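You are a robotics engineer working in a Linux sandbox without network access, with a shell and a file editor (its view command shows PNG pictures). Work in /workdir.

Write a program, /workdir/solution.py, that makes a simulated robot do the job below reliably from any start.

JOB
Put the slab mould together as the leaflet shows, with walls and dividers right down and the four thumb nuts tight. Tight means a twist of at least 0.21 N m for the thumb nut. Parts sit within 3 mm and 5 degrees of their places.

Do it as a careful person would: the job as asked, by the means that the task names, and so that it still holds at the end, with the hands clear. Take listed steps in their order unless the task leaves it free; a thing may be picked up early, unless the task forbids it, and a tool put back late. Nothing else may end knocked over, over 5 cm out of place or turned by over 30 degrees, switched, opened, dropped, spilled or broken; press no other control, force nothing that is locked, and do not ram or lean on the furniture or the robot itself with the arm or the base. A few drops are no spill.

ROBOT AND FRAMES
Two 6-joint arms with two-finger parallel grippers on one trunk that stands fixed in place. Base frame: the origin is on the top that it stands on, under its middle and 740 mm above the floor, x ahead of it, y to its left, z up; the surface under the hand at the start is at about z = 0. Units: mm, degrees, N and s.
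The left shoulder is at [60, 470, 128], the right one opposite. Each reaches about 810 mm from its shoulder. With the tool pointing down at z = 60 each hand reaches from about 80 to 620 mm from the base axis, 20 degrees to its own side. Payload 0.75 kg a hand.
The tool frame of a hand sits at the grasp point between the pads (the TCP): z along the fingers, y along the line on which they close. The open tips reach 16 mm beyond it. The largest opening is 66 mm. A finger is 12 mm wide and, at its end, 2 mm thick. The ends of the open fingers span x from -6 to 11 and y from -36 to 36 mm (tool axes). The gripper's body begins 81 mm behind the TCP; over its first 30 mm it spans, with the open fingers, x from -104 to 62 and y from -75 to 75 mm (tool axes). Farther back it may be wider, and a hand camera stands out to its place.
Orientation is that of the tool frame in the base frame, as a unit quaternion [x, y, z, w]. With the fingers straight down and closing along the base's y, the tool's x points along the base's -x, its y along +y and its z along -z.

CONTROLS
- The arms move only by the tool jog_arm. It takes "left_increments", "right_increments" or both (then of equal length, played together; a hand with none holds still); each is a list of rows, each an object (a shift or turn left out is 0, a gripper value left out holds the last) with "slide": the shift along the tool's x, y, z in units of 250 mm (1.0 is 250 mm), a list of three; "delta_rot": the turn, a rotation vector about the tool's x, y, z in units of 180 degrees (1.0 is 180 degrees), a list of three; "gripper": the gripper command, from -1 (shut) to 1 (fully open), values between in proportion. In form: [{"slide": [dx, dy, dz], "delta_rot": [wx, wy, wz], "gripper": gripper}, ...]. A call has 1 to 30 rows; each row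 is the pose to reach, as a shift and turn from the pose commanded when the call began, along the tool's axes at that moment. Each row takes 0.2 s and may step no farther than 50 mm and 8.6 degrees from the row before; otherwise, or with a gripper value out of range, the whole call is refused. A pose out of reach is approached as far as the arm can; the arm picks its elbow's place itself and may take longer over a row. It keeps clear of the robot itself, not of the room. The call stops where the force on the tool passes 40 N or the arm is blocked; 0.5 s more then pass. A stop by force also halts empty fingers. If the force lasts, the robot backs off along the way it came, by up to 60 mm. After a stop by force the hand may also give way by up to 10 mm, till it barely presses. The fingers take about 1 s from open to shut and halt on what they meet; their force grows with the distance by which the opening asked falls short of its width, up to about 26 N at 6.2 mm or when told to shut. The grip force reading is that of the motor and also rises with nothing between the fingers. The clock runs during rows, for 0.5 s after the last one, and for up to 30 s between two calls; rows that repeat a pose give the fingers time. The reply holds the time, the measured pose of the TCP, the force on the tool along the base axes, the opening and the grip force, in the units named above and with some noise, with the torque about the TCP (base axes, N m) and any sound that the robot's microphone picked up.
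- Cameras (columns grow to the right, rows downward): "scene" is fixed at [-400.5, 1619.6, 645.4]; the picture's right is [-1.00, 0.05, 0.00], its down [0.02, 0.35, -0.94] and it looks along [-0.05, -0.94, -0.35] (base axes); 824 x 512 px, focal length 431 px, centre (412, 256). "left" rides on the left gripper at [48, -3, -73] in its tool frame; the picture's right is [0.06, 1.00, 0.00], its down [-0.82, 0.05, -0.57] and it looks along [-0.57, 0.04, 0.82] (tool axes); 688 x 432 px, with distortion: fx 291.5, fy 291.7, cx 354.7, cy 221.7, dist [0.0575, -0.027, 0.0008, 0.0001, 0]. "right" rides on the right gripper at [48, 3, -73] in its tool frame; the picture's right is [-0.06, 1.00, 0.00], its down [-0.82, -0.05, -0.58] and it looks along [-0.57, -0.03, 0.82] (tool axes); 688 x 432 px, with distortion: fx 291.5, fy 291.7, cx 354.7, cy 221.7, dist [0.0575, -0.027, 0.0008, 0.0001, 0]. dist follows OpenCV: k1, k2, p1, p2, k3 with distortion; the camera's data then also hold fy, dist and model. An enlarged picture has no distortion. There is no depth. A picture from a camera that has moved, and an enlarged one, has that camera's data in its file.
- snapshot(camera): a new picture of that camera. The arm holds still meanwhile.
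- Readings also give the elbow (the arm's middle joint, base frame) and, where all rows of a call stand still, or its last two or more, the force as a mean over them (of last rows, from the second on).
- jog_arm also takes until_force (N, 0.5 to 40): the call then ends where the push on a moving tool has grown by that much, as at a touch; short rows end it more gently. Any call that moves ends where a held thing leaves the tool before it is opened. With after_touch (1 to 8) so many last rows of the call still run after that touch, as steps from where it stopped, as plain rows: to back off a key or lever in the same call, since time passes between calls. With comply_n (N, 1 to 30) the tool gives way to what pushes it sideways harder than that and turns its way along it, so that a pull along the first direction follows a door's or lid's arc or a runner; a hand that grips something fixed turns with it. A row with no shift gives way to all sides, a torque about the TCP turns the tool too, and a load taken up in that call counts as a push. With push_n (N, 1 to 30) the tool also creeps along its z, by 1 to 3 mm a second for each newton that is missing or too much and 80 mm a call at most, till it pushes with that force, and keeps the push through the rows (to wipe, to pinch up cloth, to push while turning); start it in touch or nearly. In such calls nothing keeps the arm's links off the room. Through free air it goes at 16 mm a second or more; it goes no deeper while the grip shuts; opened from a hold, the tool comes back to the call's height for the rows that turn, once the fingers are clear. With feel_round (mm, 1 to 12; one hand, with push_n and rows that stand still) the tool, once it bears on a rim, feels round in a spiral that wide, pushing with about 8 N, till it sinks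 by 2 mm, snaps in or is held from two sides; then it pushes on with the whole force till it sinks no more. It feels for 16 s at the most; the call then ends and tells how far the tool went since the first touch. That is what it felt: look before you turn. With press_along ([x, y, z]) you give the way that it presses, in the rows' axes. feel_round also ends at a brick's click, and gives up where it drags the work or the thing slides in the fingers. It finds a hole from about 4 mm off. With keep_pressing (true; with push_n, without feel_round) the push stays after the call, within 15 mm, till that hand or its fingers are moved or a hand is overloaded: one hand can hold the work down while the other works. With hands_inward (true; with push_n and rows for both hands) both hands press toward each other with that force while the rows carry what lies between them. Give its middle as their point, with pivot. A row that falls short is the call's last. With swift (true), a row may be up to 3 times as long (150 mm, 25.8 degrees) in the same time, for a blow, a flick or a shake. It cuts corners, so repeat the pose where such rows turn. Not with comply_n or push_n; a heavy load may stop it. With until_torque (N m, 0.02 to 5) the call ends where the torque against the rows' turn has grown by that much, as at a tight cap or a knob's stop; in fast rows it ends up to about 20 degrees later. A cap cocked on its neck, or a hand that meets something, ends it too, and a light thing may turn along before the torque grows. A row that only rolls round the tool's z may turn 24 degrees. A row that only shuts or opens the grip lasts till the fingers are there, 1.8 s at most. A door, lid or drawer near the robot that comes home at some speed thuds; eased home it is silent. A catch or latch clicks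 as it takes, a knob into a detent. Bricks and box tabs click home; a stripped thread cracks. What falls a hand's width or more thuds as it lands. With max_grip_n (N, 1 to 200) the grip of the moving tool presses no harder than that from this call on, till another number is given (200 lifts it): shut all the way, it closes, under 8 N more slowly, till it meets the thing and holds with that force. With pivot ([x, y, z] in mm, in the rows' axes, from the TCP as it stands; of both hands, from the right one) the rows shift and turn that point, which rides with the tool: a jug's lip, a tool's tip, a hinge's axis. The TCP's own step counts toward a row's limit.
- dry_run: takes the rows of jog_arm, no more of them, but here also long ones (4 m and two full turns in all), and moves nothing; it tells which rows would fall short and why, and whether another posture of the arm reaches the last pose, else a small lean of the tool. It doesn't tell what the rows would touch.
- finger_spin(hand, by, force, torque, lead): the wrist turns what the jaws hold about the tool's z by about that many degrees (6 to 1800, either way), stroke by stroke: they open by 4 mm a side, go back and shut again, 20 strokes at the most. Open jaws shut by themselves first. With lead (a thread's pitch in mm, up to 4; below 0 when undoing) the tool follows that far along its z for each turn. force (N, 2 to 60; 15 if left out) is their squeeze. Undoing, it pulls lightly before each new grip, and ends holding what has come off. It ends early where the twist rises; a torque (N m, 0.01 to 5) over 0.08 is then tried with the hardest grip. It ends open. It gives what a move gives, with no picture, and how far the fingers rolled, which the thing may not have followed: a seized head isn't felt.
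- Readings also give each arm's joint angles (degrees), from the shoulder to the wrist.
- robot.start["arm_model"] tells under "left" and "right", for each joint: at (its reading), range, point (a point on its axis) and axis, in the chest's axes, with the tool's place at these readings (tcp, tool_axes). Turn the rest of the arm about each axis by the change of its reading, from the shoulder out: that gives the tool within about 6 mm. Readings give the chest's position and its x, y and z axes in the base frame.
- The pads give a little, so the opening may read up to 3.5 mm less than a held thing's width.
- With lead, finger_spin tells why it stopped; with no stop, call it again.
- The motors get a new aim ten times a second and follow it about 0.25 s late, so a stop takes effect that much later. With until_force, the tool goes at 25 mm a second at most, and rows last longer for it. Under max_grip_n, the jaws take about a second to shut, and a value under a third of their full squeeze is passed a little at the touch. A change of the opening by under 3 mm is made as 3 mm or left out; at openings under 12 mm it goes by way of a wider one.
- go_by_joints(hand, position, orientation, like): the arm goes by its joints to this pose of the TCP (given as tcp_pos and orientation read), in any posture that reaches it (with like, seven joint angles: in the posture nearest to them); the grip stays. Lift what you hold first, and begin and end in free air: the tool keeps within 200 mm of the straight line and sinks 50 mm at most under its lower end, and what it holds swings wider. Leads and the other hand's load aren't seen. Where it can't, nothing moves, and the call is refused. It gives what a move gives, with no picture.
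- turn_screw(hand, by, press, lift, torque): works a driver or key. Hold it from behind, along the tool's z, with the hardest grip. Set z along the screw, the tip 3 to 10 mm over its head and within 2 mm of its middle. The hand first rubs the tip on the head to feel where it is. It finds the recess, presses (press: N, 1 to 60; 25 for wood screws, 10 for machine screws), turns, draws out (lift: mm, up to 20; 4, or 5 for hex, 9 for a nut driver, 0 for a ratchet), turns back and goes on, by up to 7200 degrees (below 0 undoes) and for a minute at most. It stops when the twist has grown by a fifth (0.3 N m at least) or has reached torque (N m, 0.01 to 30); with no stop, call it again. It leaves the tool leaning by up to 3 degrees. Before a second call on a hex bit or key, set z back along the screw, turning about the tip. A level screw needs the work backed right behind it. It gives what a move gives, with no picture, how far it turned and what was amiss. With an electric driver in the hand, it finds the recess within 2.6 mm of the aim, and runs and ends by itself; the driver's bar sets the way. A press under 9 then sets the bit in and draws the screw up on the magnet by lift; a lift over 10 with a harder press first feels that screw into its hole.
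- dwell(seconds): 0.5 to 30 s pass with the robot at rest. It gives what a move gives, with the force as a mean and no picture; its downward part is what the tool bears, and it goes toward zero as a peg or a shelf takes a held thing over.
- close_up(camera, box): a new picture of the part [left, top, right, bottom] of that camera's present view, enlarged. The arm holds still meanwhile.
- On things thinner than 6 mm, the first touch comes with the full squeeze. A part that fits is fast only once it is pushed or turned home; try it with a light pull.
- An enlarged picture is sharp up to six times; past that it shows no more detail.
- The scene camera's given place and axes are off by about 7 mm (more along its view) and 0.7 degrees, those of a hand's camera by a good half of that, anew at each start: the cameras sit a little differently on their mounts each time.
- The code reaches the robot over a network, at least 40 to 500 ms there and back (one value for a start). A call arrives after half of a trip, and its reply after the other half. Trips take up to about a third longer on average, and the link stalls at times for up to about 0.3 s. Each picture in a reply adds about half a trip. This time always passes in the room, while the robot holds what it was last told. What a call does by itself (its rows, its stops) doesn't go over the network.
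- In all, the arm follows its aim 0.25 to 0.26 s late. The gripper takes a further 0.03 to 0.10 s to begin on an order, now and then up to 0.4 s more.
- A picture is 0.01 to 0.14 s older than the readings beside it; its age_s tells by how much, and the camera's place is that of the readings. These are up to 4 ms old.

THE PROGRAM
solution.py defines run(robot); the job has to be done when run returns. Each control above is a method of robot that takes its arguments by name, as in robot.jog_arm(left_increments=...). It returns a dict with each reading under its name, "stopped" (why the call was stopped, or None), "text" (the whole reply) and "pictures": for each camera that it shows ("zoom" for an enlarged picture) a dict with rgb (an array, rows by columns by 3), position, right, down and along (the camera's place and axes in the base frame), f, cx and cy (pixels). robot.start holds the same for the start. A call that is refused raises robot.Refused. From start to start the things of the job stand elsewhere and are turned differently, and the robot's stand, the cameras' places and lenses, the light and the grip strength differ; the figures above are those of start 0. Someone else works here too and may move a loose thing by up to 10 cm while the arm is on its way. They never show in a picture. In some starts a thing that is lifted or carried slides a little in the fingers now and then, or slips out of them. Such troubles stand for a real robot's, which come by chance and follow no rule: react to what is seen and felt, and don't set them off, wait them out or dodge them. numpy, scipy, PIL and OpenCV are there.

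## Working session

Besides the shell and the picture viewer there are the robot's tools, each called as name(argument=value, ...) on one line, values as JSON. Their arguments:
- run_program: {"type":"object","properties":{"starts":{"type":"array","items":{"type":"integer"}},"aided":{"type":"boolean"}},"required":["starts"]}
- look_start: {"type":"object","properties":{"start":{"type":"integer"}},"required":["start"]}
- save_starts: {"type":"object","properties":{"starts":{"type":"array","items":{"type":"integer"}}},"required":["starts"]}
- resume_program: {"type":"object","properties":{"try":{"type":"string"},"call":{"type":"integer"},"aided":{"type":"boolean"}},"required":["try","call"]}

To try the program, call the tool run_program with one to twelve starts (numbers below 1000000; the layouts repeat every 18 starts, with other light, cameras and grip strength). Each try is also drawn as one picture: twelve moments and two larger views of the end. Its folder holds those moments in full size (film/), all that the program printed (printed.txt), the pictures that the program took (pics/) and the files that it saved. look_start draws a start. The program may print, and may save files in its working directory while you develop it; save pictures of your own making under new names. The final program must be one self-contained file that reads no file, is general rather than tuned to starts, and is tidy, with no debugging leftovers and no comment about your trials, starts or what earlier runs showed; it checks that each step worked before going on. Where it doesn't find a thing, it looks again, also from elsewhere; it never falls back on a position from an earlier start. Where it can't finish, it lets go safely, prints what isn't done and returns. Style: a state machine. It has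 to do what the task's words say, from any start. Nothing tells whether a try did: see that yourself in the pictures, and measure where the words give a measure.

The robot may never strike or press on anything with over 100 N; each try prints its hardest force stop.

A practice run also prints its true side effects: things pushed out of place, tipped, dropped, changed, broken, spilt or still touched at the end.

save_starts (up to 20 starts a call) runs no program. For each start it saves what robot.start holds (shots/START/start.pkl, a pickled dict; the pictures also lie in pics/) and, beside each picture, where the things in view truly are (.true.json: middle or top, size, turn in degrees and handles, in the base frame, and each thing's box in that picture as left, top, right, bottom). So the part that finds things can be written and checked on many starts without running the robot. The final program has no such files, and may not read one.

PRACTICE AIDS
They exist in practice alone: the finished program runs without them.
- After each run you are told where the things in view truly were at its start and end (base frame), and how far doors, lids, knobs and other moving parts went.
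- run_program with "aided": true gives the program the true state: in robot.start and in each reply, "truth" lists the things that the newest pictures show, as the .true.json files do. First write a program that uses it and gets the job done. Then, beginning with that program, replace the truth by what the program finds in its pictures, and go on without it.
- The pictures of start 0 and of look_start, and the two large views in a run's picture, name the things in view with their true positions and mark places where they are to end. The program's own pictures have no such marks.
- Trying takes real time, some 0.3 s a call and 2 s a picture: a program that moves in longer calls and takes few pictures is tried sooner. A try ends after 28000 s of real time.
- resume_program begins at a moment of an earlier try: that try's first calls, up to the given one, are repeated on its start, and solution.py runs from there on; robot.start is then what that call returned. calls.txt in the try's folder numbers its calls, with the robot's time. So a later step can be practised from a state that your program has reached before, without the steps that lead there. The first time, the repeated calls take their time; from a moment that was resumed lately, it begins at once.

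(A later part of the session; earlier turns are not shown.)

```bash
cd /workdir; cat src/c_vision.py; cat /tmp/t6.py; cat /tmp/t5.py
```

```text
# ---------------------------------------------------------------------------- pictures

class View:
    """A picture with its lens and the pose of its camera."""

    def __init__(self, picture, frame):
        self.pose = frame
        self.image = cv2.GaussianBlur(np.asarray(picture["rgb"], np.float32), (0, 0), 0.6)
        self.size = np.array(self.image.shape[1::-1])
        self.focal = np.array([picture["f"], picture.get("fy", picture["f"])], float)
        self.centre = np.array([picture["cx"], picture["cy"]], float) - 0.5
        self.lens = np.array(picture.get("dist", np.zeros(5)), float)
        self.blind = np.zeros(self.image.shape[:2], np.uint8)

    def project(self, points):
        local = (np.atleast_2d(points) - self.pose[:3, 3]) @ self.pose[:3, :3]
        x, y = (local[:, :2] / np.maximum(local[:, 2:], 1.0)).T
        k1, k2, p1, p2, k3 = self.lens
        r2 = np.minimum(x * x + y * y, 2.5)
        gain = 1 + r2 * (k1 + r2 * (k2 + r2 * k3)) + 2 * (p1 * y + p2 * x) * (r2 < 2.5)
        return np.c_[x * gain + p2 * r2, y * gain + p1 * r2] * self.focal + self.centre

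    def span(self, point, length):
        """How many pixels a length near a point covers."""
        return length * self.focal[0] / norm(point - self.pose[:3, 3])

    def shows(self, pixels, margin=3):
        inside = np.all((pixels >= margin) & (pixels < self.size - margin), axis=1)
        u, v = np.clip(pixels, 0, self.size - 1).astype(int).T
        return inside & (self.blind[v, u] == 0)

    def colours(self, pixels):
        return cv2.remap(self.image, pixels.astype(np.float32), None, cv2.INTER_LINEAR,
                         borderMode=cv2.BORDER_REPLICATE)


def hidden(points, eye, bodies):
    """Which points have one of the bodies between them and the eye."""
    result = np.zeros(len(points), bool)
    for body in bodies:
        for shape, place in body.parts:
            back = inv(body.pose @ place)
            start = apply(back, points)
            way = apply(back, eye) - start + 1e-9
            inset = 0.15 + 0.45 * shape.bevel
            boxes = shape.boxes + np.array([[inset], [-inset]])
            enter, leave = 0.0, 1.0
            for k in range(3):
                a, b = ((boxes[:, side, k, None] - start[:, k]) / way[:, k] for side in (0, 1))
                enter, leave = np.maximum(enter, np.minimum(a, b)), np.minimum(leave, np.maximum(a, b))
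            result |= (enter < leave).any(axis=0)
    return result


def contour(view, shape, frame, spacing):
    """Points on the edges of a shape that face the camera, with tangents and spread in pixels."""
    rows = shape.rows
    sight = apply(inv(frame), view.pose[:3, 3]) - rows[:, :3]
    distance = norm(sight, axis=1)
    sight /= distance[:, None]
    scale = view.focal[0] / distance
    across = np.sqrt(np.maximum(1 - np.sum(sight * rows[:, 3:6], axis=1) ** 2, 1e-4))
    stride = 2 ** np.round(np.log2(np.maximum(spacing / (scale * across), 1)))
    facing = np.c_[np.sum(sight * rows[:, 6:9], axis=1), np.sum(sight * rows[:, 9:12], axis=1)]
    keep = (rows[:, 15] % stride == 0) & (facing.max(axis=1) >= 0) & (across > 0.2)
    keep &= (facing.min(axis=1) <= 0) | (np.sum(rows[:, 6:9] * rows[:, 9:12], axis=1) < 0.5)
    rows, sight, facing, scale = rows[keep], sight[keep], facing[keep], (scale / across)[keep]
    ridge = unit(rows[:, 6:9] + rows[:, 9:12])
    out = unit(np.cross(rows[:, 3:6], sight))
    out[np.sum(out * ridge, axis=1) < 0] *= -1
    crease = facing.min(axis=1) > 0
    out[crease] = ridge[crease]
    slimmest = np.where(facing > 0, facing * rows[:, 12:14], 99).min(axis=1) * scale
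    spread = 0.5 + np.where(slimmest < 3.5, 0.5 * slimmest, 0) + crease * (0.2 + 0.4 * rows[:, 14] * scale)
    spread += shape.roughness * view.span(frame[:3, 3], 1)
    return apply(frame, rows[:, :3] + out * rows[:, 14:15]), rows[:, 3:6] @ frame[:3, :3].T, spread


class Trace:
    """The visible edges of a body in a view, and the picture's contrast to both sides of them."""

    def __init__(self, view, body, scene, reach, spacing):
        self.view, self.body, self.reach = view, body, reach
        found = [contour(view, shape, body.pose @ place, spacing) for shape, place in body.parts]
        points, tangents, spread = (np.concatenate(column) for column in zip(*found))
        pixels = view.project(points)
        keep = np.flatnonzero(view.shows(pixels))
        keep = keep[~hidden(points[keep], view.pose[:3, 3], scene)]
        self.points, self.pixels, self.spread, self.count = points[keep], pixels[keep], spread[keep], len(keep)
        if not self.count:
            return
        slopes = np.stack([view.project(self.points + 0.01 * axis) - self.pixels for axis in (X, Y, Z)], 2) * 100
        along = unit(np.einsum("nij,nj->ni", slopes, tangents[keep]))
        self.normals = along[:, ::-1] * (1, -1)
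        self.pull = np.einsum("ni,nij->nj", self.normals, slopes)
        line = self.pixels[:, None] + np.arange(-reach - 1, reach + 2)[:, None] * self.normals[:, None]
        strips = [view.colours(line + s * along[:, None]) for s in (-1.5, 0, 1.5)]
        profile = sum(strips) / 3
        across = norm(profile[:, 2:] - profile[:, :-2], axis=2) / 2
        slant = norm(strips[2] - strips[0], axis=2)[:, 1:-1] / 3
        self.contrast = across
        self.strength = np.maximum(across - 1.5 * slant, 0) / np.sqrt(profile[:, 1:-1].mean(axis=2) / 128 + 0.1)

    def jacobian(self, things):
        """How far each point moves across its edge when these bodies or views are nudged."""
        blocks = []
        for thing in things:
            sign = (thing is self.body) - (thing is self.view)
            blocks.append(sign * np.c_[self.pull, np.cross(self.points - thing.pose[:3, 3], self.pull) * DEG])
        return np.hstack(blocks)

    def peaks(self):
        """Per point and step across the edge: where exactly a contrast peaks, and its worth (0 to 1)."""
        before, here, after = self.contrast[:, :-2], self.contrast[:, 1:-1], self.contrast[:, 2:]
        shift = np.clip((before - after) / np.minimum(2 * (before - 2 * here + after), -1e-6), -0.5, 0.5)
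        strength = self.strength[:, 1:-1]
        worth = strength ** 2 / (strength ** 2 + 25) * ((here >= before) & (here > after) & (strength > 2))
        return np.arange(1 - self.reach, self.reach) + shift, worth

    def support(self):
        """The share of the points that have an edge of the picture right beside them."""
        if not self.count:
            return 0.0
        offsets, worth = self.peaks()
        return float(np.mean(((abs(offsets) < 0.6 + self.spread[:, None]) & (worth > 0.25)).any(axis=1)))


def spread_of(frame, shift, turn, about=None, axes=np.eye(3)):
    """Covariance of a pose that may be shifted along, and turned about, these axes by these deviations."""
    lever = np.kron(np.eye(2), axes)
    if about is not None:
        lever[:3, 3:] = np.cross(axes.T, frame[:3, 3] - about).T * DEG
    return lever @ np.diag(np.r_[shift * np.ones(3), turn * np.ones(3)] ** 2 + 1e-6) @ lever.T


def standing(frame, shift, turn):
    """Covariance of a thing that stands on the table."""
    return spread_of(frame, (shift, shift, 1.0), (0.3, 0.3, turn))


class Fit:
    """Moves the free bodies and views ({thing: covariance}) till the edges match the pictures.

    A thing is expected where it is, unless `expected` names another pose for it.
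    """

    def __init__(self, views, bodies, free, blockers=(), expected=None):
        self.views, self.bodies, self.scene = views, bodies, [*bodies, *blockers]
        self.things = list(free)
        self.expected = [(expected or {}).get(thing, thing.pose) for thing in self.things]
        self.prior = np.zeros((6 * len(free), 6 * len(free)))
        for i, covariance in enumerate(free.values()):
            self.prior[6 * i:6 * i + 6, 6 * i:6 * i + 6] = covariance
        self.covariance = self.prior

    def _traces(self, reach, spacing):
        traces = [Trace(view, body, self.scene, reach, spacing) for view in self.views for body in self.bodies
                  if view in self.things or body in self.things]
        return [trace for trace in traces if trace.count]

    def _strayed(self):
        return np.concatenate([difference(t.pose, e) for t, e in zip(self.things, self.expected)])

    def _nudge(self, step):
        for thing, part in zip(self.things, step.reshape(-1, 6)):
            thing.pose = nudged(thing.pose, part)

    def search(self, reach, count=400):
        """Looks for the best match within reach (pixels) with a swarm of guesses that cools down."""
        reach = int(reach)
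        traces = self._traces(reach, 10)
        if not traces:
            return self
        random = np.random.default_rng(reach)
        slopes = np.vstack([trace.jacobian(self.things) for trace in traces])
        worth = np.vstack([trace.peaks()[1] for trace in traces]).astype(np.float32)
        stiffness, strayed = inv(self.prior), self._strayed()
        leverage = np.sum(slopes @ inv(slopes.T @ slopes / 25 + stiffness) * slopes, axis=1) ** 0.5 + 1e-9
        chosen = random.choice(len(slopes), min(len(slopes), 400), replace=False, p=leverage / leverage.sum())
        slopes, worth = slopes[chosen], np.pad(worth[chosen], ((0, 0), (1, 1)))
        steps = np.arange(worth.shape[1])
        starts = np.arange(len(slopes)) * len(steps)

        def scatter(pixels):
            shape = np.linalg.cholesky(inv(slopes.T @ slopes / len(slopes) / pixels ** 2 + stiffness))
            return random.normal(size=(count, len(shape))) @ shape.T

        guesses = scatter(reach / 3)
        guesses[0] = 0
        for blur in np.geomspace(max(reach / 6, 1.5), 1.2, 5):
            table = worth.copy()
            for k in range(1, int(2 * blur) + 1):
                faded = worth * np.float32(np.exp(-0.5 * (k / blur) ** 2))
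                np.maximum(table[:, k:], faded[:, :-k], out=table[:, k:])
                np.maximum(table[:, :-k], faded[:, k:], out=table[:, :-k])
            for _ in range(4):
                columns = np.clip(guesses @ slopes.T + reach + 0.5, 0, steps[-1]).astype(int)
                away = guesses + strayed
                score = 80 * table.take(starts + columns).mean(axis=1) - 0.5 * np.sum(away @ stiffness * away, axis=1)
                best = guesses[np.argsort(-score)[:count // 10]]
                guesses = np.tile(best, (10, 1)) + scatter(blur / 2) * random.uniform(0.3, 1.3, (count, 1))
                guesses[:len(best)] = best
        self._nudge(best[0])
        return self

    def refine(self, gates=(3.0, 1.5, 1.0)):
        """Least squares on the nearest edges, with a gate (pixels) that narrows."""
        stiffness = inv(self.prior)
        for gate in gates:
            traces = self._traces(int(2 * gate + 3), 6)
            if not traces:
                break
            slopes = np.vstack([trace.jacobian(self.things) for trace in traces])
            offsets, worth = (np.vstack(column) for column in zip(*[trace.peaks() for trace in traces]))
            contrast = np.vstack([trace.contrast[:, 1:-1] for trace in traces])
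            spread = np.concatenate([trace.spread for trace in traces])
            step, strayed, each = np.zeros(len(stiffness)), self._strayed(), np.arange(len(slopes))
            for _ in range(4):
                miss = (offsets - (slopes @ step)[:, None]) / (gate + spread[:, None] - 0.5)
                match = worth * np.exp(-0.5 * miss ** 2)
                pick = (match * np.sqrt(contrast)).argmax(axis=1)
                weighted = slopes.T * (match[each, pick] / (2 * spread) ** 2)
                self.covariance = inv(weighted @ slopes + stiffness)
                step = self.covariance @ (weighted @ offsets[each, pick] - stiffness @ strayed)
            self._nudge(step)
        return self

    def run(self, reach):
        if reach > 16:
            self.search(reach)
        return self.search(min(reach, max(reach / 3, 12))).refine()

    def support(self, *bodies, least=15):
        """The share of the bodies' visible edges that the pictures confirm."""
        traces = [Trace(view, body, self.scene, 4, 6) for view in self.views for body in bodies]
        return sum(t.support() * t.count for t in traces) / max(sum(t.count for t in traces), least)
exec(open('/workdir/dev/t_stray.py').read())
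OUT={}
for f in FS:
    vs,d,m=load_drop(f);vs=vs[:3];sh=SH[d['shape']];t=time.time()
    st=Stand(d['stand'],m);shapes=[sh]+[SH[n] for n in d['left'] if n!=sh.name]
    B={s:Body(st.pose_of(s),s) for s in shapes};out=[];B[sh].pose=at_height(d['last'],45)
    sups=find_plates(vs,list(B.values()),m.whole(),Body(d['leaflet'],LEAFLET))
    for s in shapes:
        T=B[s].pose;sup=sups[B[s]]
        tr=min((o for o in d['truth'] if o['name']==s.name),key=lambda o:norm(o['centre']-T[:3,3]))
        out.append('%s s%.2f d%.0f t%.0f/%s'%(s.name[:5],sup,norm(T[:3,3]-tr['centre']),tilt_of(T),tr.get('tilt')))
        if sup<CONFIRMED and s is not sh: B[s].pose=st.pose_of(s)
    print(f[18:27],'%.0fs'%(time.time()-t),' | '.join(out),flush=True);OUT[f]={s.name:b.pose for s,b in B.items()}
pickle.dump(OUT,open('dev/found3.pkl','wb'))
exec(open('/workdir/dev/t_stray.py').read())
F=pickle.load(open('dev/found3.pkl','rb'))
slots=[s for p in PLATE_STEPS for s in p]
for f in FS:
    vs,d,m=load_drop(f);seed=int(f.split('start')[1].split('/')[0])
    r=R();r.start=pickle.load(open(f'shots/{seed%18}/start.pkl','rb'));room=Room(r);room.leaflet=d['leaflet']
    for a,e in zip(room.arms,d['errors']): a.links.errors=e
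    arm=[a for a in room.arms if a.side==d['side']][0];sh=SH[d['shape']]
    st=Stand(d['stand'],m)
    for s in PLATES:
        if s.name in F[f]: st.note(s,F[f][s.name])
        else: st.give(s)
    out=[]
    for slot in PLATE_STEPS[PLATES.index(sh)]:
        if slot in m.parts: continue
        t=time.time();p=plan_plate(room,arm,st,slot);T=st.pose_of(sh)
        if p is NO_PICK: out.append('NONE %.1fs'%(time.time()-t));continue
        h=p.hand(T)
        out.append('%.0f %s w%.0f op%.0f hand tilt %.0f x%.0f %.1fs'%(p.cost,'direct' if p.turn is not None else 'right' if tilt_of(p.goal)<80 else 'flat',p.width,p.opening,180-tilt_of(h),(inv(T)@h)[0,3],time.time()-t))
    print(f[18:27],d['side'][0],sh.name[:5],'tilt %.0f'%tilt_of(T),apply(inv(d['stand']),T[:3,3]).round(),'|',' || '.join(out),flush=True)
```

```bash
cd /workdir; cat src/a_head.py src/b_shapes.py; cat dev/t_stray.py; cat dev/dv.py
```

```text
"""Puts the slab mould together: side walls, end walls, long dividers, short dividers, nuts.

Every part is located by fitting its outline to the hand cameras' pictures. While one hand
sets a part in, the other one watches and tells how far the part is from its place.
Lengths are in mm, angles in degrees; a pose is a 4 x 4 matrix.
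"""
import itertools
from collections import Counter
from contextlib import suppress
from dataclasses import dataclass, replace
from operator import attrgetter, itemgetter

import cv2
import numpy as np
from scipy.spatial.transform import Rotation

cv2.setNumThreads(1)

# ---------------------------------------------------------------------------- poses

X, Y, Z = np.eye(3)
DEG = np.pi / 180
inv = np.linalg.inv
norm = np.linalg.norm
first = itemgetter(0)


def unit(v):
    v = np.asarray(v, float)
    return v / np.maximum(norm(v, axis=-1, keepdims=True), 1e-12)


def rot(vector):
    """The rotation matrix of a rotation vector."""
    return cv2.Rodrigues(np.asarray(vector, float) * DEG)[0]


def turn_y(angle):
    c, s = np.cos(angle * DEG), np.sin(angle * DEG)
    return np.array([[c, 0, s], [0, 1, 0], [-s, 0, c]])


def turn_z(angle):
    c, s = np.cos(angle * DEG), np.sin(angle * DEG)
    return np.array([[c, -s, 0], [s, c, 0], [0, 0, 1]])


def rotvec(matrix):
    """The rotation vector of a rotation matrix or a pose."""
    r = matrix[:3, :3]
    if np.trace(r) > 2.9999:
        return np.array([r[2, 1] - r[1, 2], r[0, 2] - r[2, 0], r[1, 0] - r[0, 1]]) / 2 / DEG
    return cv2.Rodrigues(np.ascontiguousarray(r))[0].ravel() / DEG


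def quat_matrix(quaternion):
    x, y, z, w = unit(quaternion)
    return rot(unit([x, y, z]) * 2 * np.arctan2(norm([x, y, z]), w) / DEG)


def pose(position=(0, 0, 0), rotation=None):
    result = np.eye(4)
    result[:3, 3] = position
    if rotation is not None:
        result[:3, :3] = rotation
    return result


def turned(vector):
    return pose(rotation=rot(vector))


def apply(frame, points):
    return np.asarray(points, float) @ frame[:3, :3].T + frame[:3, 3]


def nudged(frame, step):
    """The pose shifted by step[:3] and turned about its own origin by step[3:] (base axes)."""
    return pose(frame[:3, 3] + step[:3], rot(step[3:]) @ frame[:3, :3])


def difference(frame, origin):
    """The step that nudges origin onto frame."""
    return np.r_[frame[:3, 3] - origin[:3, 3], rotvec(frame[:3, :3] @ origin[:3, :3].T)]


def raised(frame, height):
    return pose(Z * height) @ frame


def at_height(frame, height):
    return raised(frame, height - frame[2, 3])


def heading(vector):
    return np.arctan2(vector[1], vector[0]) / DEG


def wrap(angle, period=360):
    return (angle + period / 2) % period - period / 2


def angle_between(a, b):
    return np.arccos(np.clip(unit(a) @ unit(b), -1, 1)) / DEG


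def tilt_of(frame):
    return angle_between(frame[:3, 2], Z)


def flat_pose(x, y, z, yaw):
    return pose((x, y, z), rot(Z * yaw))


def hand_axes(yaw, pitch=0.0):
    """Fingers down and the camera facing along yaw; pitch swings the fingers that way."""
    return rot(Z * yaw) @ rot(-Y * pitch) @ np.diag([-1.0, 1.0, -1.0])


# ---------------------------------------------------------------------------- the parts

class Shape:
    """Points along the edges of a solid, and boxes that tell what the solid hides."""

    def __init__(self, name, size, bevel=0.0, roughness=0.0):
        self.name, self.size, self.bevel, self.roughness = name, np.array(size, float), bevel, roughness
        self.rows = np.zeros((0, 16))
        self.boxes = np.zeros((0, 2, 3))

    def _add(self, points, tangents, faces, widths, radius):
        count = len(points)
        columns = [points, tangents, *faces, widths, [radius], np.arange(count)[:, None] - count // 2]
        rows = np.hstack([np.broadcast_to(c, (count, np.shape(c)[-1])) for c in columns])
        self.rows = np.vstack([self.rows, rows])

    def edge(self, a, b, faces, widths, radius=None):
        """A straight edge between two faces, given by their normals and widths."""
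        a, b = np.array(a, float), np.array(b, float)
        half = max(int(norm(b - a) / 2 - 1.2), 0)
        points = (a + b) / 2 + np.arange(-half, half + 1)[:, None] * unit(b - a)
        if radius is None:
            radius = self.bevel
            points = points - radius * (faces[0] + faces[1]) / (1 + faces[0] @ faces[1])
        self._add(points, unit(b - a), faces, widths, radius)

    def rod(self, x, y, low, high, radius):
        """The two flanks of an upright cylinder."""
        for a, b in ((low, high), (high, low)):
            self.edge((x, y, a), (x, y, b), (0 * Z, 0 * Z), (99, 99), radius)

    def rim(self, centre, radius, face, widths, hole=False):
        """A circular edge of a level face."""
        angles = np.linspace(0, 2 * np.pi, int(2 * np.pi * radius), endpoint=False)
        out = np.c_[np.cos(angles), np.sin(angles), 0 * angles]
        self._add(centre + radius * out, np.cross(Z, out), (face, -out if hole else out), widths, 0)

    def prism(self, outline, axes, low, high):
        """An anticlockwise outline in the first two axes, drawn out along the third."""
        corners = np.array(outline, float) @ np.array(axes[:2])
        along, depth = axes[2], high - low
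        sides = np.roll(corners, -1, 0) - corners
        normals, lengths = unit(np.cross(sides, along)), norm(sides, axis=1)
        for i, corner in enumerate(corners):
            for level, face in ((low, -along), (high, along)):
                start = corner + level * along
                self.edge(start, start + sides[i], (normals[i], face), (depth, abs(normals[i]) @ self.size))
            if np.cross(sides[i - 1], sides[i]) @ along > 0:
                self.edge(corner + low * along, corner + high * along,
                          (normals[i - 1], normals[i]), (lengths[i - 1], lengths[i]))

    def corners(self, margin=0.0):
        return np.array(list(itertools.product((-1, 1), repeat=3))) * (self.size / 2 + margin)

    def box(self, low, high):
        self.boxes = np.vstack([self.boxes, np.sort([low, high], axis=0)[None]])


def notched_plate(name, size, notches, depth, facing, chamfer=0.0):
    """A plate with notches (middle, width) cut into its side that faces along `facing`."""
    shape = Shape(name, size, bevel=0.5)
    axes = (X, facing, np.cross(X, facing))
    a, b, c = (abs(axis) @ shape.size / 2 for axis in axes)
    cuts = [a] + [m + s * w / 2 for m, w in sorted(notches, reverse=True) for s in (1, -1)] + [-a]
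    outline = [(-a, chamfer - b), (chamfer - a, -b), (a - chamfer, -b), (a, chamfer - b)]
    for right, left in zip(cuts[::2], cuts[1::2]):
        outline += [(right, b - depth)] if right < a else []
        outline += [(right, b - chamfer), (right - chamfer, b), (left + chamfer, b), (left, b - chamfer)]
        outline += [(left, b - depth)] if left > -a else []
        shape.box(np.dot((left, -b, -c), axes), np.dot((right, b, c), axes))
    shape.box(np.dot((-a, -b, -c), axes), np.dot((a, b - depth, c), axes))
    shape.prism(list(dict.fromkeys(outline)), axes, -c, c)
    return shape


STAND_TOP, BLOCK_TOP, FLOOR, WALL_TOP, STUD_TOP = 12.0, 26.0, 20.0, 70.0, 82.0
STUDS = [np.array([x, y, STUD_TOP]) for x in (-119.4, 119.4) for y in (-75.7, 75.7)]


def base_shape():
    shape = Shape("base", (280, 190, FLOOR), bevel=1.5)
    shape.prism([(-140, -95), (140, -95), (140, 95), (-140, 95)], (X, Y, Z), 0, FLOOR)
    shape.box((-140, -95, 0), (140, 95, FLOOR))
    for x, y, top in STUDS:
        shape.rod(x, y, FLOOR, top - 2, 3.0)
        shape.rim((x, y, top), 2.0, Z, (4, 2))
        shape.box((x - 2, y - 2, FLOOR), (x + 2, y + 2, top - 1))
    return shape


BASE = base_shape()
SIDE_WALL = notched_plate("side wall", (256.4, 16, 50), [(-103.7, 13.4), (-33, 5.4), (33, 5.4), (103.7, 13.4)], 4, Y)
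END_WALL = notched_plate("end wall", (142, 12, 50), [(-23, 5.4), (23, 5.4)], 4, Y)
LONG_DIVIDER = notched_plate("long divider", (202, 4, 62), [(-33, 5.4), (33, 5.4)], 31.4, Z, chamfer=2)
SHORT_DIVIDER = notched_plate("short divider", (142, 4, 62), [(-23, 5.4), (23, 5.4)], 31.4, -Z, chamfer=2)
for hole_x in (-119.4, 119.4):
    SIDE_WALL.rim((hole_x, 0, 25), 3.7, Z, (5, 50), hole=True)


def nut_shape():
    """A thumb nut, boss down."""
    shape = Shape("thumb nut", (28, 28, 18), roughness=0.3)
    for radius, low, high, widths in ((13.7, -2, 9, (10, 11)), (9.5, -9, -2, (5, 7))):
        shape.rod(0, 0, low - 2, high + 2, radius)
        shape.rim((0, 0, low), radius, -Z, widths)
        for angle in (22.5, 45, 67.5):
            x, y = radius * np.cos(angle * DEG), radius * np.sin(angle * DEG)
            shape.box((-x, -y, low), (x, y, high))
    shape.rim((0, 0, 9), 13.7, Z, (10, 11))
    shape.rim((0, 0, 9), 3.2, Z, (10, 9), hole=True)
    shape.rim((0, 0, -9), 4.3, -Z, (5, 9), hole=True)
    return shape


def leaflet_shape():
    """The front of the leaflet, which leans back from its lower edge."""
    shape = Shape("leaflet", (193, 420, 265), roughness=0.5)
    corners = [(193, -210, 265), (0, -210, 0), (0, 210, 0), (193, 210, 265)]
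    for a, b in zip(corners, corners[1:]):
        shape.edge(a, b, (0 * Z, 0 * Z), (99, 99), 0)
    return shape


def ground_shape():
    """An empty stand and the table round it."""
    shape = Shape("ground", (120, 230, BLOCK_TOP))
    shape.box((-60, -115, 0), (60, 115, STAND_TOP))
    shape.box((-999, -999, -99), (999, 999, 0))
    for side in (1, -1):
        shape.box((side * 40, -65, 0), (side * 56, 115, BLOCK_TOP))
    return shape


NUT, LEAFLET, GROUND = nut_shape(), leaflet_shape(), ground_shape()
WALLS = (SIDE_WALL, END_WALL)
PLATES = (*WALLS, LONG_DIVIDER, SHORT_DIVIDER)
MOULD_BOXES = np.array([[(-143, -98, 0), (143, 98, FLOOR)], [(-135, -91, 0), (135, 91, 88)]])


def box_gaps(points, frame, boxes):
    """How far each point lies outside the nearest of the boxes that stand in this frame."""
    local = apply(inv(frame), points)[:, None]
    return np.maximum(boxes[:, 0] - local, local - boxes[:, 1]).max(axis=2).min(axis=1)


def finger_shape(opening):
    """The outlines of the two fingers as their own camera sees them, in the tool frame."""
    shape = Shape("fingers", (1, 1, 1))
    for side in (1, -1):
        far, tip, near, back, root = ((x, side * (opening / 2 + y), z) for x, y, z in FINGER)
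        for a, b in ((far, tip), (tip, near), (back, root)):
            shape.edge(a, b, (0 * Z, 0 * Z), (99, 99), 0)
    return shape


FINGER = ((-21.65, 5.5, -40), (-1.75, -0.07, 15), (8.35, -0.07, 15), (8.35, 1.67, 15), (16.45, 19.1, -25))


class Body:
    """Shapes that move as one: parts holds each shape with its pose in the body's frame."""

    def __init__(self, frame, shape=None, parts=None):
        self.pose = self.seat = frame
        self.shape, self.parts = shape, parts if shape is None else [(shape, np.eye(4))]
exec(open('/workdir/dev/off.py').read())
def load_drop(f):
    vs,d=load_views(f);m=Mould(d['mould']);slots=[s for p in PLATE_STEPS for s in p]
    for i,T in d['parts'].items(): m.parts[slots[i]]=Body(T,slots[i].shape)
    return vs,d,m
FS=sorted(glob.glob('/workdir/runs/*/drop_*.pkl'))
import os
os.environ['OPENBLAS_NUM_THREADS']='1'
import glob,pickle,time,sys
for _f in sorted(glob.glob('/workdir/src/*.py')): exec(compile(open(_f).read(),_f,'exec'))
np.set_printoptions(suppress=True,linewidth=200,precision=2)
def campose(p):
    U,_,V=np.linalg.svd(np.array([p['right'],p['down'],p['along']]).T);return pose(p['position'],U@V)
def draw(view,bodies,scene=None,scale=1,flip=True):
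    im=np.clip(view.image[...,::-1],0,255).astype(np.uint8).copy()
    im[view.blind>0]=im[view.blind>0]//2+np.array([50,0,50],np.uint8)
    im=cv2.resize(im,None,fx=scale,fy=scale,interpolation=cv2.INTER_CUBIC)
    for b in bodies:
        t=Trace(view,b,scene or bodies,4,5)
        if not t.count: continue
        o,w=t.peaks();ok=((abs(o)<0.6+t.spread[:,None])&(w>0.25)).any(1)
        for p,k in zip(t.pixels,ok): cv2.circle(im,tuple(((p+.5)*scale*16-8).astype(int)),14,(0,255,255) if k else (0,0,255),-1,cv2.LINE_AA,4)
    return im[::-1,::-1].copy() if flip else im
def sheet(ims,out,cols=2,w=None,labels=None):
    if w: ims=[cv2.resize(i,(w,int(i.shape[0]*w/i.shape[1])),interpolation=cv2.INTER_AREA) for i in ims]
    h=max(i.shape[0] for i in ims);w=max(i.shape[1] for i in ims)
    M=np.zeros(((len(ims)+cols-1)//cols*h,cols*w,3),np.uint8)
    for k,i in enumerate(ims):
        i=i.copy()
        if labels: cv2.putText(i,str(labels[k]),(3,14),0,0.5,(0,255,0),1)
        M[k//cols*h:k//cols*h+i.shape[0],k%cols*w:k%cols*w+i.shape[1]]=i
    cv2.imwrite(out,M)
SH={s.name:s for s in PLATES}
def truth_bodies(tr):
    out={}
    for o in tr:
        c=o['centre']
        if o['name']=='mould base': out['base']=Body(flat_pose(c[0],c[1],0,o['yaw']),BASE)
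    for sg,h in((1,'left'),(-1,'right')):
        ps=[o for o in tr if o['name'] in SH and o['centre'][1]*sg>0]
        if not ps: continue
        a=[o for o in ps if o['name']=='side wall'][0]
        b=Body(flat_pose(*a['centre'][:2],0,a['yaw']),parts=[])
        b.parts=[(s,pose((0,y,12+s.size[2]/2))) for s,y in zip(PLATES,(0,51,95,135))];out[h]=b
    return out
```

```bash
cd /workdir; cat src/g_cell.py src/i_place.py
```

```text
# ---------------------------------------------------------------------------- the first look round

SHARED_GROUND = np.array([270.0, 15.0, 0.0])


def survey_base(room, arm, base, sightings):
    """Looks at the base from three sides, and calibrates the arm's camera and joints by it."""
    middle, own = SHARED_GROUND + FLOOR * Z, []
    for yaw, elevation, distance in ((-65, 58, 370), (-25, 66, 300), (-110, 56, 310), (-70, 42, 320), (-45, 50, 380)):
        room.face(arm, middle, arm.sign * yaw, elevation, distance, off_axis=16)
        own.append(Sighting(arm, arm.look(), base))
        if len(own) in (1, 3):
            arm.eye = arm.nominal_eye
            calibrate_eye(arm, [sighting.view for sighting in own])
        if not any(sighting.support > CONFIRMED for sighting in sightings + own):
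            views = [sighting.reckoned() for sighting in own]
            base.pose = best_place(views, [base_probe()], SHARED_GROUND, 170, range(0, 180, 5))
        middle = apply(base.pose, Z * FLOOR)
        own[-1].match(12, 4, 60)
        calibrate(sightings + own)
        if len(own) >= 3:
            for sighting in own:
                sighting.match(4, 1, 24)
            if sum(sighting.support > CONFIRMED for sighting in own) >= 3:
                return own
    raise Trouble(f"the {arm.side} hand does not see the base")


def survey_leaflet(sightings, base):
    """The pose of the leaflet, which stands behind the base in the pictures of it."""
    views = [sighting.reckoned() for sighting in sightings if sighting.body is base]
    coarse = best_place(views, [leaflet_probe()], base.pose[:2, 3] + (250, 0), 130, range(-12, 13, 4))
    leaflet = Body(coarse, LEAFLET)
    fit = Fit(views, [leaflet], {leaflet: standing(coarse, 9, 3)}).run(24)
    return flattened(leaflet.pose) if fit.support(leaflet, least=40) > 0.5 else coarse


def survey_stand(room, arm):
    """Finds the stand on the arm's side; gives its sightings."""
    ground, facing = SHARED_GROUND + (30, 300 * arm.sign, 0), 90 + 90 * arm.sign
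    middle, stand, own = ground + 40 * Z, stand_body(np.eye(4)), []
    for yaw, elevation, distance in ((10, 75, 350), (100, 58, 290), (50, 66, 260), (-50, 66, 280), (150, 60, 320)):
        room.face(arm, middle, arm.sign * yaw, elevation, distance, off_axis=16)
        own.append(Sighting(arm, arm.look(), stand))
        views = [sighting.reckoned() for sighting in own]
        stand.pose = closest_place(views, STAND_PROBES, flat_pose(*ground, facing), 190)
        middle = apply(stand.pose, (0, 10, 40))
        if len(own) >= 3:
            for sighting in own:
                sighting.match(8, 2, 40)
            if sum(sighting.support > CONFIRMED for sighting in own) >= 2:
                return own
    raise Trouble(f"the {arm.side} hand does not see its stand")


def survey(room):
    """Calibrates both arms and finds the leaflet; gives the pose of the base and of each arm's stand."""
    base, stands, sightings = Body(np.eye(4), BASE), {}, []
    for arm in room.arms:
        room.travel(arm, arm.park, FULL_OPENING)
    for arm in room.arms:
        sightings += survey_base(room, arm, base, sightings)
        room.leaflet = survey_leaflet(sightings, base)
        sightings += survey_stand(room, arm)
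        stands[arm] = sightings[-1].body
        calibrate(sightings)
    for sighting in sightings:
        sighting.match(2, 0.5, 14)
    calibrate(sightings)
    room.leaflet = survey_leaflet(sightings, base)
    return base.pose, {arm: stand.pose for arm, stand in stands.items()}


def search_for(room, arm, body, probes):
    """Looks round, from several sides, for a thing that somebody has moved."""
    old, views = body.pose, []
    for yaw, elevation, distance in ((-50, 68, 360), (-100, 58, 340), (0, 62, 340), (60, 64, 320)):
        room.face(arm, old[:3, 3] + 30 * Z, arm.sign * yaw, elevation, distance, off_axis=16)
        views.append(arm.look())
        body.pose = closest_place(views, probes, old, 140)
        fit = Fit(views, [body], {body: standing(body.pose, 14, 4)}).run(48).run(18)
        if fit.support(body, least=60) > CONFIRMED:
            return flattened(body.pose)
    body.pose = old
    raise Trouble("a thing that was moved cannot be found")


class Stand:
    """A stand and its plates, wherever they have come to lie, until they are seated in the mould."""

    def __init__(self, frame, mould):
        self.body, self.mould, self.disturbed, self.failures = stand_body(frame), mould, False, []

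    def pose_of(self, shape):
        return self.body.pose @ dict(self.body.parts)[shape]

    def holds(self, shape):
        return shape in dict(self.body.parts)

    def without(self, shape):
        return Body(self.body.pose, parts=[part for part in self.body.parts if part[0] is not shape])

    def give(self, shape):
        self.body, self.failures = self.without(shape), []

    def note(self, shape, frame):
        """Takes a plate to be at this pose."""
        self.body.parts = [*self.without(shape).parts, (shape, inv(self.body.pose) @ frame)]
        self.disturbed = True

    def locate(self, view, shape, slack):
        """The pose of a plate as this view shows it."""
        body, old, mould = self.body, self.body.pose, self.mould.whole()
        reach = np.clip(view.span(self.pose_of(shape)[:3, 3], slack), 12, 70)
        Fit([view], [body], {body: standing(old, slack / 3, slack / 8)}, [mould]).run(reach)
        plate = Body(self.pose_of(shape), shape)
        spread = spread_of(plate.pose, (1.5, 0.5, 0.3), (0.5, 0.2, 0.3), axes=plate.pose[:3, :3])
        fit = Fit([view], [plate], {plate: spread}, [self.without(shape), mould]).run(12)
        if fit.support(plate, least=25) < CONFIRMED - 0.1:
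            body.pose = old
            raise Lost(f"the {shape.name} is not where it was")
        body.pose = flattened(body.pose)
        return plate.pose

    def search(self, room, arm):
        """Looks for the stand as a whole."""
        probes = [probe for shape, probe in zip((LONG_DIVIDER, SHORT_DIVIDER), STAND_PROBES) if self.holds(shape)]
        self.body.pose = search_for(room, arm, self.body, probes)

    def search_plate(self, room, arm, shape):
        """Looks from several sides for a plate that has strayed, and at the plates that it may have pushed."""
        stray, views = Body(self.pose_of(shape), shape), []
        others = [Body(self.pose_of(other), other) for other, _ in self.without(shape).parts]
        plates = [stray, *(other for other in others if norm((other.pose - stray.pose)[:2, 3]) < 150)]
        for turn, elevation in ((60, 62), (-60, 62), (0, 75), (130, 60), (-130, 60), (30, 50), (-30, 50)):
            point = at_height(stray.pose, 30)[:3, 3]
            with suppress(Trouble):
                room.face(arm, point, heading(point - arm.links.shoulder) + turn, elevation, 320, off_axis=16)
                views.append(arm.look())
            if len(views) >= 3:
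                supports = find_plates(views[-4:], plates, self.mould.whole(), Body(room.leaflet, LEAFLET))
                for plate in (plate for plate in plates if supports[plate] > CONFIRMED):
                    turned_round = plate.shape in WALLS and plate.pose[:3, 0] @ self.pose_of(plate.shape)[:3, 0] < 0
                    self.note(plate.shape, plate.pose @ turned(Y * 180 * turned_round))
                if supports[stray] > CONFIRMED:
                    return
                stray.pose = self.pose_of(shape) if len(views) % 2 == 0 else stray.pose
        raise Lost(f"the {shape.name} cannot be found")


# ---------------------------------------------------------------------------- setting a part in

OUTWARD = {SIDE_WALL: 0.5, END_WALL: 0.4}


class Placement:
    """One hand sets a part into its slot while the other hand watches."""

    least_support = CONFIRMED - 0.04

    def __init__(self, room, mould, arm, slot, turn):
        self.room, self.mould, self.arm, self.slot, self.turn = room, mould, arm, slot, turn
        self.watcher, self.part, self.stations = arm.partner, Body(slot.pose, slot.shape), None
        self.half_height, self.lever, self.measured = slot.shape.size[2] / 2, max(slot.half_span, 8), False

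    @property
    def foot(self):
        """The middle of the part's foot in the tool frame."""
        return apply(self.arm.load.grip, -Z * self.half_height)

    def hand_for(self, level, outward=0.0):
        """The hand's pose that holds the part over its place with its foot at this level."""
        goal = at_height(self.mould.target(self.slot), level + self.half_height) @ pose(-Y * outward)
        return self.mould.pose @ goal @ self.turn @ inv(self.arm.load.grip)

    def miss(self):
        """Per end of the part: how far it is along and across its place, and its level."""
        target = self.mould.target(self.slot)
        ends = self.slot.ends(self.part.pose @ self.turn)
        return np.c_[((ends - self.slot.ends(target)) @ target[:3, :3])[:, :2], ends[:, 2]]

    def plan_watch(self):
        hands = [self.hand_for(level) for level in (self.slot.entries[0] + 8, self.slot.pose[2, 3] - self.half_height)]
        hands.append(self.room.aloft(self.arm, hands[0]))
        self.stations = watch_poses(self.room, self.arm, self.mould, self.slot, hands)

    def views(self, count):
        """Pictures from the watcher's two stations (or the one where it is), in the mould's frame."""
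        views = []
        if not self.stations:
            self.stations = watch_poses(self.room, self.arm, self.mould, self.slot, [self.arm.pose])
        for index in range(count):
            if index:
                self.stations.reverse()
            if norm(difference(self.watcher.pose, self.stations[0])) > 15:
                self.room.travel(self.watcher, self.stations[0])
            self.expect()
            corners = self.slot.shape.corners(10)
            points = [apply(self.part.pose, corners), apply(self.slot.pose, corners + np.sign(corners) * (8, 40, 0))]
            views.append(self.watcher.look(apply(self.mould.pose, np.vstack(points)), most=3.5))
            self.mould.register(views[-1], [self.part, self.hand()])
        self.expect()
        return views

    def expect(self):
        if self.arm.load:
            self.part.pose = inv(self.mould.pose) @ self.arm.pose @ self.arm.load.grip

    def hand(self):
        return self.arm.blocker(inv(self.mould.pose) @ self.arm.pose)

    def locate(self, count):
        """Fits the part to fresh views, ever farther from where it is expected; tells whether it was seen."""
        views, expected = self.views(count), self.part.pose
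        pinch = apply(inv(self.mould.pose) @ self.arm.pose, PINCH) if self.arm.load else expected[:3, 3]
        across = 1.5 if count > 1 or not self.measured else 0.4
        for slide, swing in ((2, 1), (5, 4), (10, 12)):
            shift, turn = (slide, across, slide), (across / 2, swing, across / 2)
            spread = spread_of(expected, shift, turn, pinch, expected[:3, :3])
            self.support = self.mould.measure(views, self.part, spread, 3 * slide + 2 * swing, [self.hand()])
            if self.support > self.least_support:
                return True
            self.part.pose = expected
        return False

    def observe(self, count):
        """Measures where the part is in the mould, and by that how it lies in the fingers."""
        arm, shape = self.arm, self.slot.shape
        if arm.load and not arm.holds(shape, FULL_OPENING):
            raise Slipped(f"the {shape.name} is no longer between the fingers")
        if not self.locate(count) and not self.locate(2):
            raise Lost(f"the {shape.name} is not seen where it should be")
        self.measured = True
        if arm.load:
            arm.load.grip = inv(arm.pose) @ self.mould.pose @ self.part.pose
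        return self.miss()

    def bring(self):
        """Carries the part over its place and measures it there."""
        self.plan_watch()
        try:
            self.room.travel(self.watcher, self.stations[0], FULL_OPENING)
        except Blocked:
            self.room.travel(self.watcher, self.watcher.park, FULL_OPENING)
        self.room.travel(self.arm, self.room.aloft(self.arm, self.hand_for(self.slot.entries[0] + 12)))
        self.observe(1)

    def aim(self):
        """Holds the part a little above its entry, measures it from two sides and lines it up."""
        arm, level, sag = self.arm, self.slot.entries[0], 0.0
        for attempt in range(6):
            hover = arm.before_dip(self.hand_for(level), self.foot, 9)
            way = difference(hover @ pose(self.foot), arm.pose @ pose(self.foot))
            slack = 1 if attempt < 3 else 1.9
            if attempt and max(norm(way[:2]) / 3, way[2] / 3.5, -way[2] / 5, norm(way[3:5]) / 1.2) < slack:
                return arm.steer(self.hand_for(level), self.foot, self.lever)
            sag = np.clip(sag + 0.6 * way[2], 0, 10) if attempt else 0.0
            arm.line(*([raised(arm.pose, way[2] + sag)] if way[2] > 4 else []), raised(hover, sag), step=5)
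            arm.relax()
            self.observe(2)
        raise Trouble(f"the {self.slot.shape.name} cannot be lined up")

    def sink(self, level):
        """Presses the part lightly past this level, wiggling it if it catches; tells whether both ends went in."""
        arm = self.arm
        for depth, radius in ((6, 0), (7, 1.5), (8, 2.5)):
            arm.line(self.hand_for(level - depth), step=2.5, free=False)
            if radius:
                arm.wiggle(apply(arm.pose, self.foot), radius, self.lever)
            miss = self.observe(1)
            if abs(miss[:, :2]).max() > 5.5:
                return False
            if miss[:, 2].max() < level - 3:
                return True
        return False

    def enter(self):
        """Lowers the part into its grooves or onto its studs; tells whether it went in."""
        self.arm.dip(self.hand_for(self.slot.entries[0] - 2), self.foot)
        return all(self.sink(level) for level in self.slot.entries)

    def lower(self):
        """Makes sure that both ends follow, then lowers the part; tells whether it is down far enough to let go.

        If a finger comes to bear on a wall near the end, the part has to slide the rest of the way by itself.
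        """
        arm, outward = self.arm, OUTWARD.get(self.slot.shape, 0)
        if not self.sink(self.slot.entries[-1] - 7):
            return False
        for push, slack in ((1.5, 1.2), (4, 2), (5, 2.5), (8, 3)):
            arm.line(self.hand_for(FLOOR - push, outward), step=5, free=False, until_force=TOUCH)
            if push > 4:
                arm.wiggle(apply(arm.pose, self.foot), 1.0, self.lever)
            miss = self.observe(1)
            if miss[:, 2].max() < FLOOR + slack:
                return True
        return miss[:, 2].max() < FLOOR + 24 and abs(miss[:, :2]).max() < 4

    def over_slot(self):
        """Whether the part was last seen right over or in its place."""
        return self.measured and abs(self.miss()[:, :2]).max() < 8

    def let_go(self):
        """Opens the fingers and draws the hand up."""
        arm = self.arm
        arm.grip(self.slot.shape.size[1] + 16)
        arm.load, self.part.pose = None, self.mould.target(self.slot) @ self.turn
        arm.line(self.room.aloft(arm, raised(arm.pose, 25)))

    def seated(self):
        """Measures the part that stands by itself; tells whether it is in its place and right down."""
        miss = self.observe(2)
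        return abs(miss[:, :2]).max() < 2.8 and abs(miss[:, 2].mean() - FLOOR) < 1.5 and miss[:, 2].max() < FLOOR + 2.5
```

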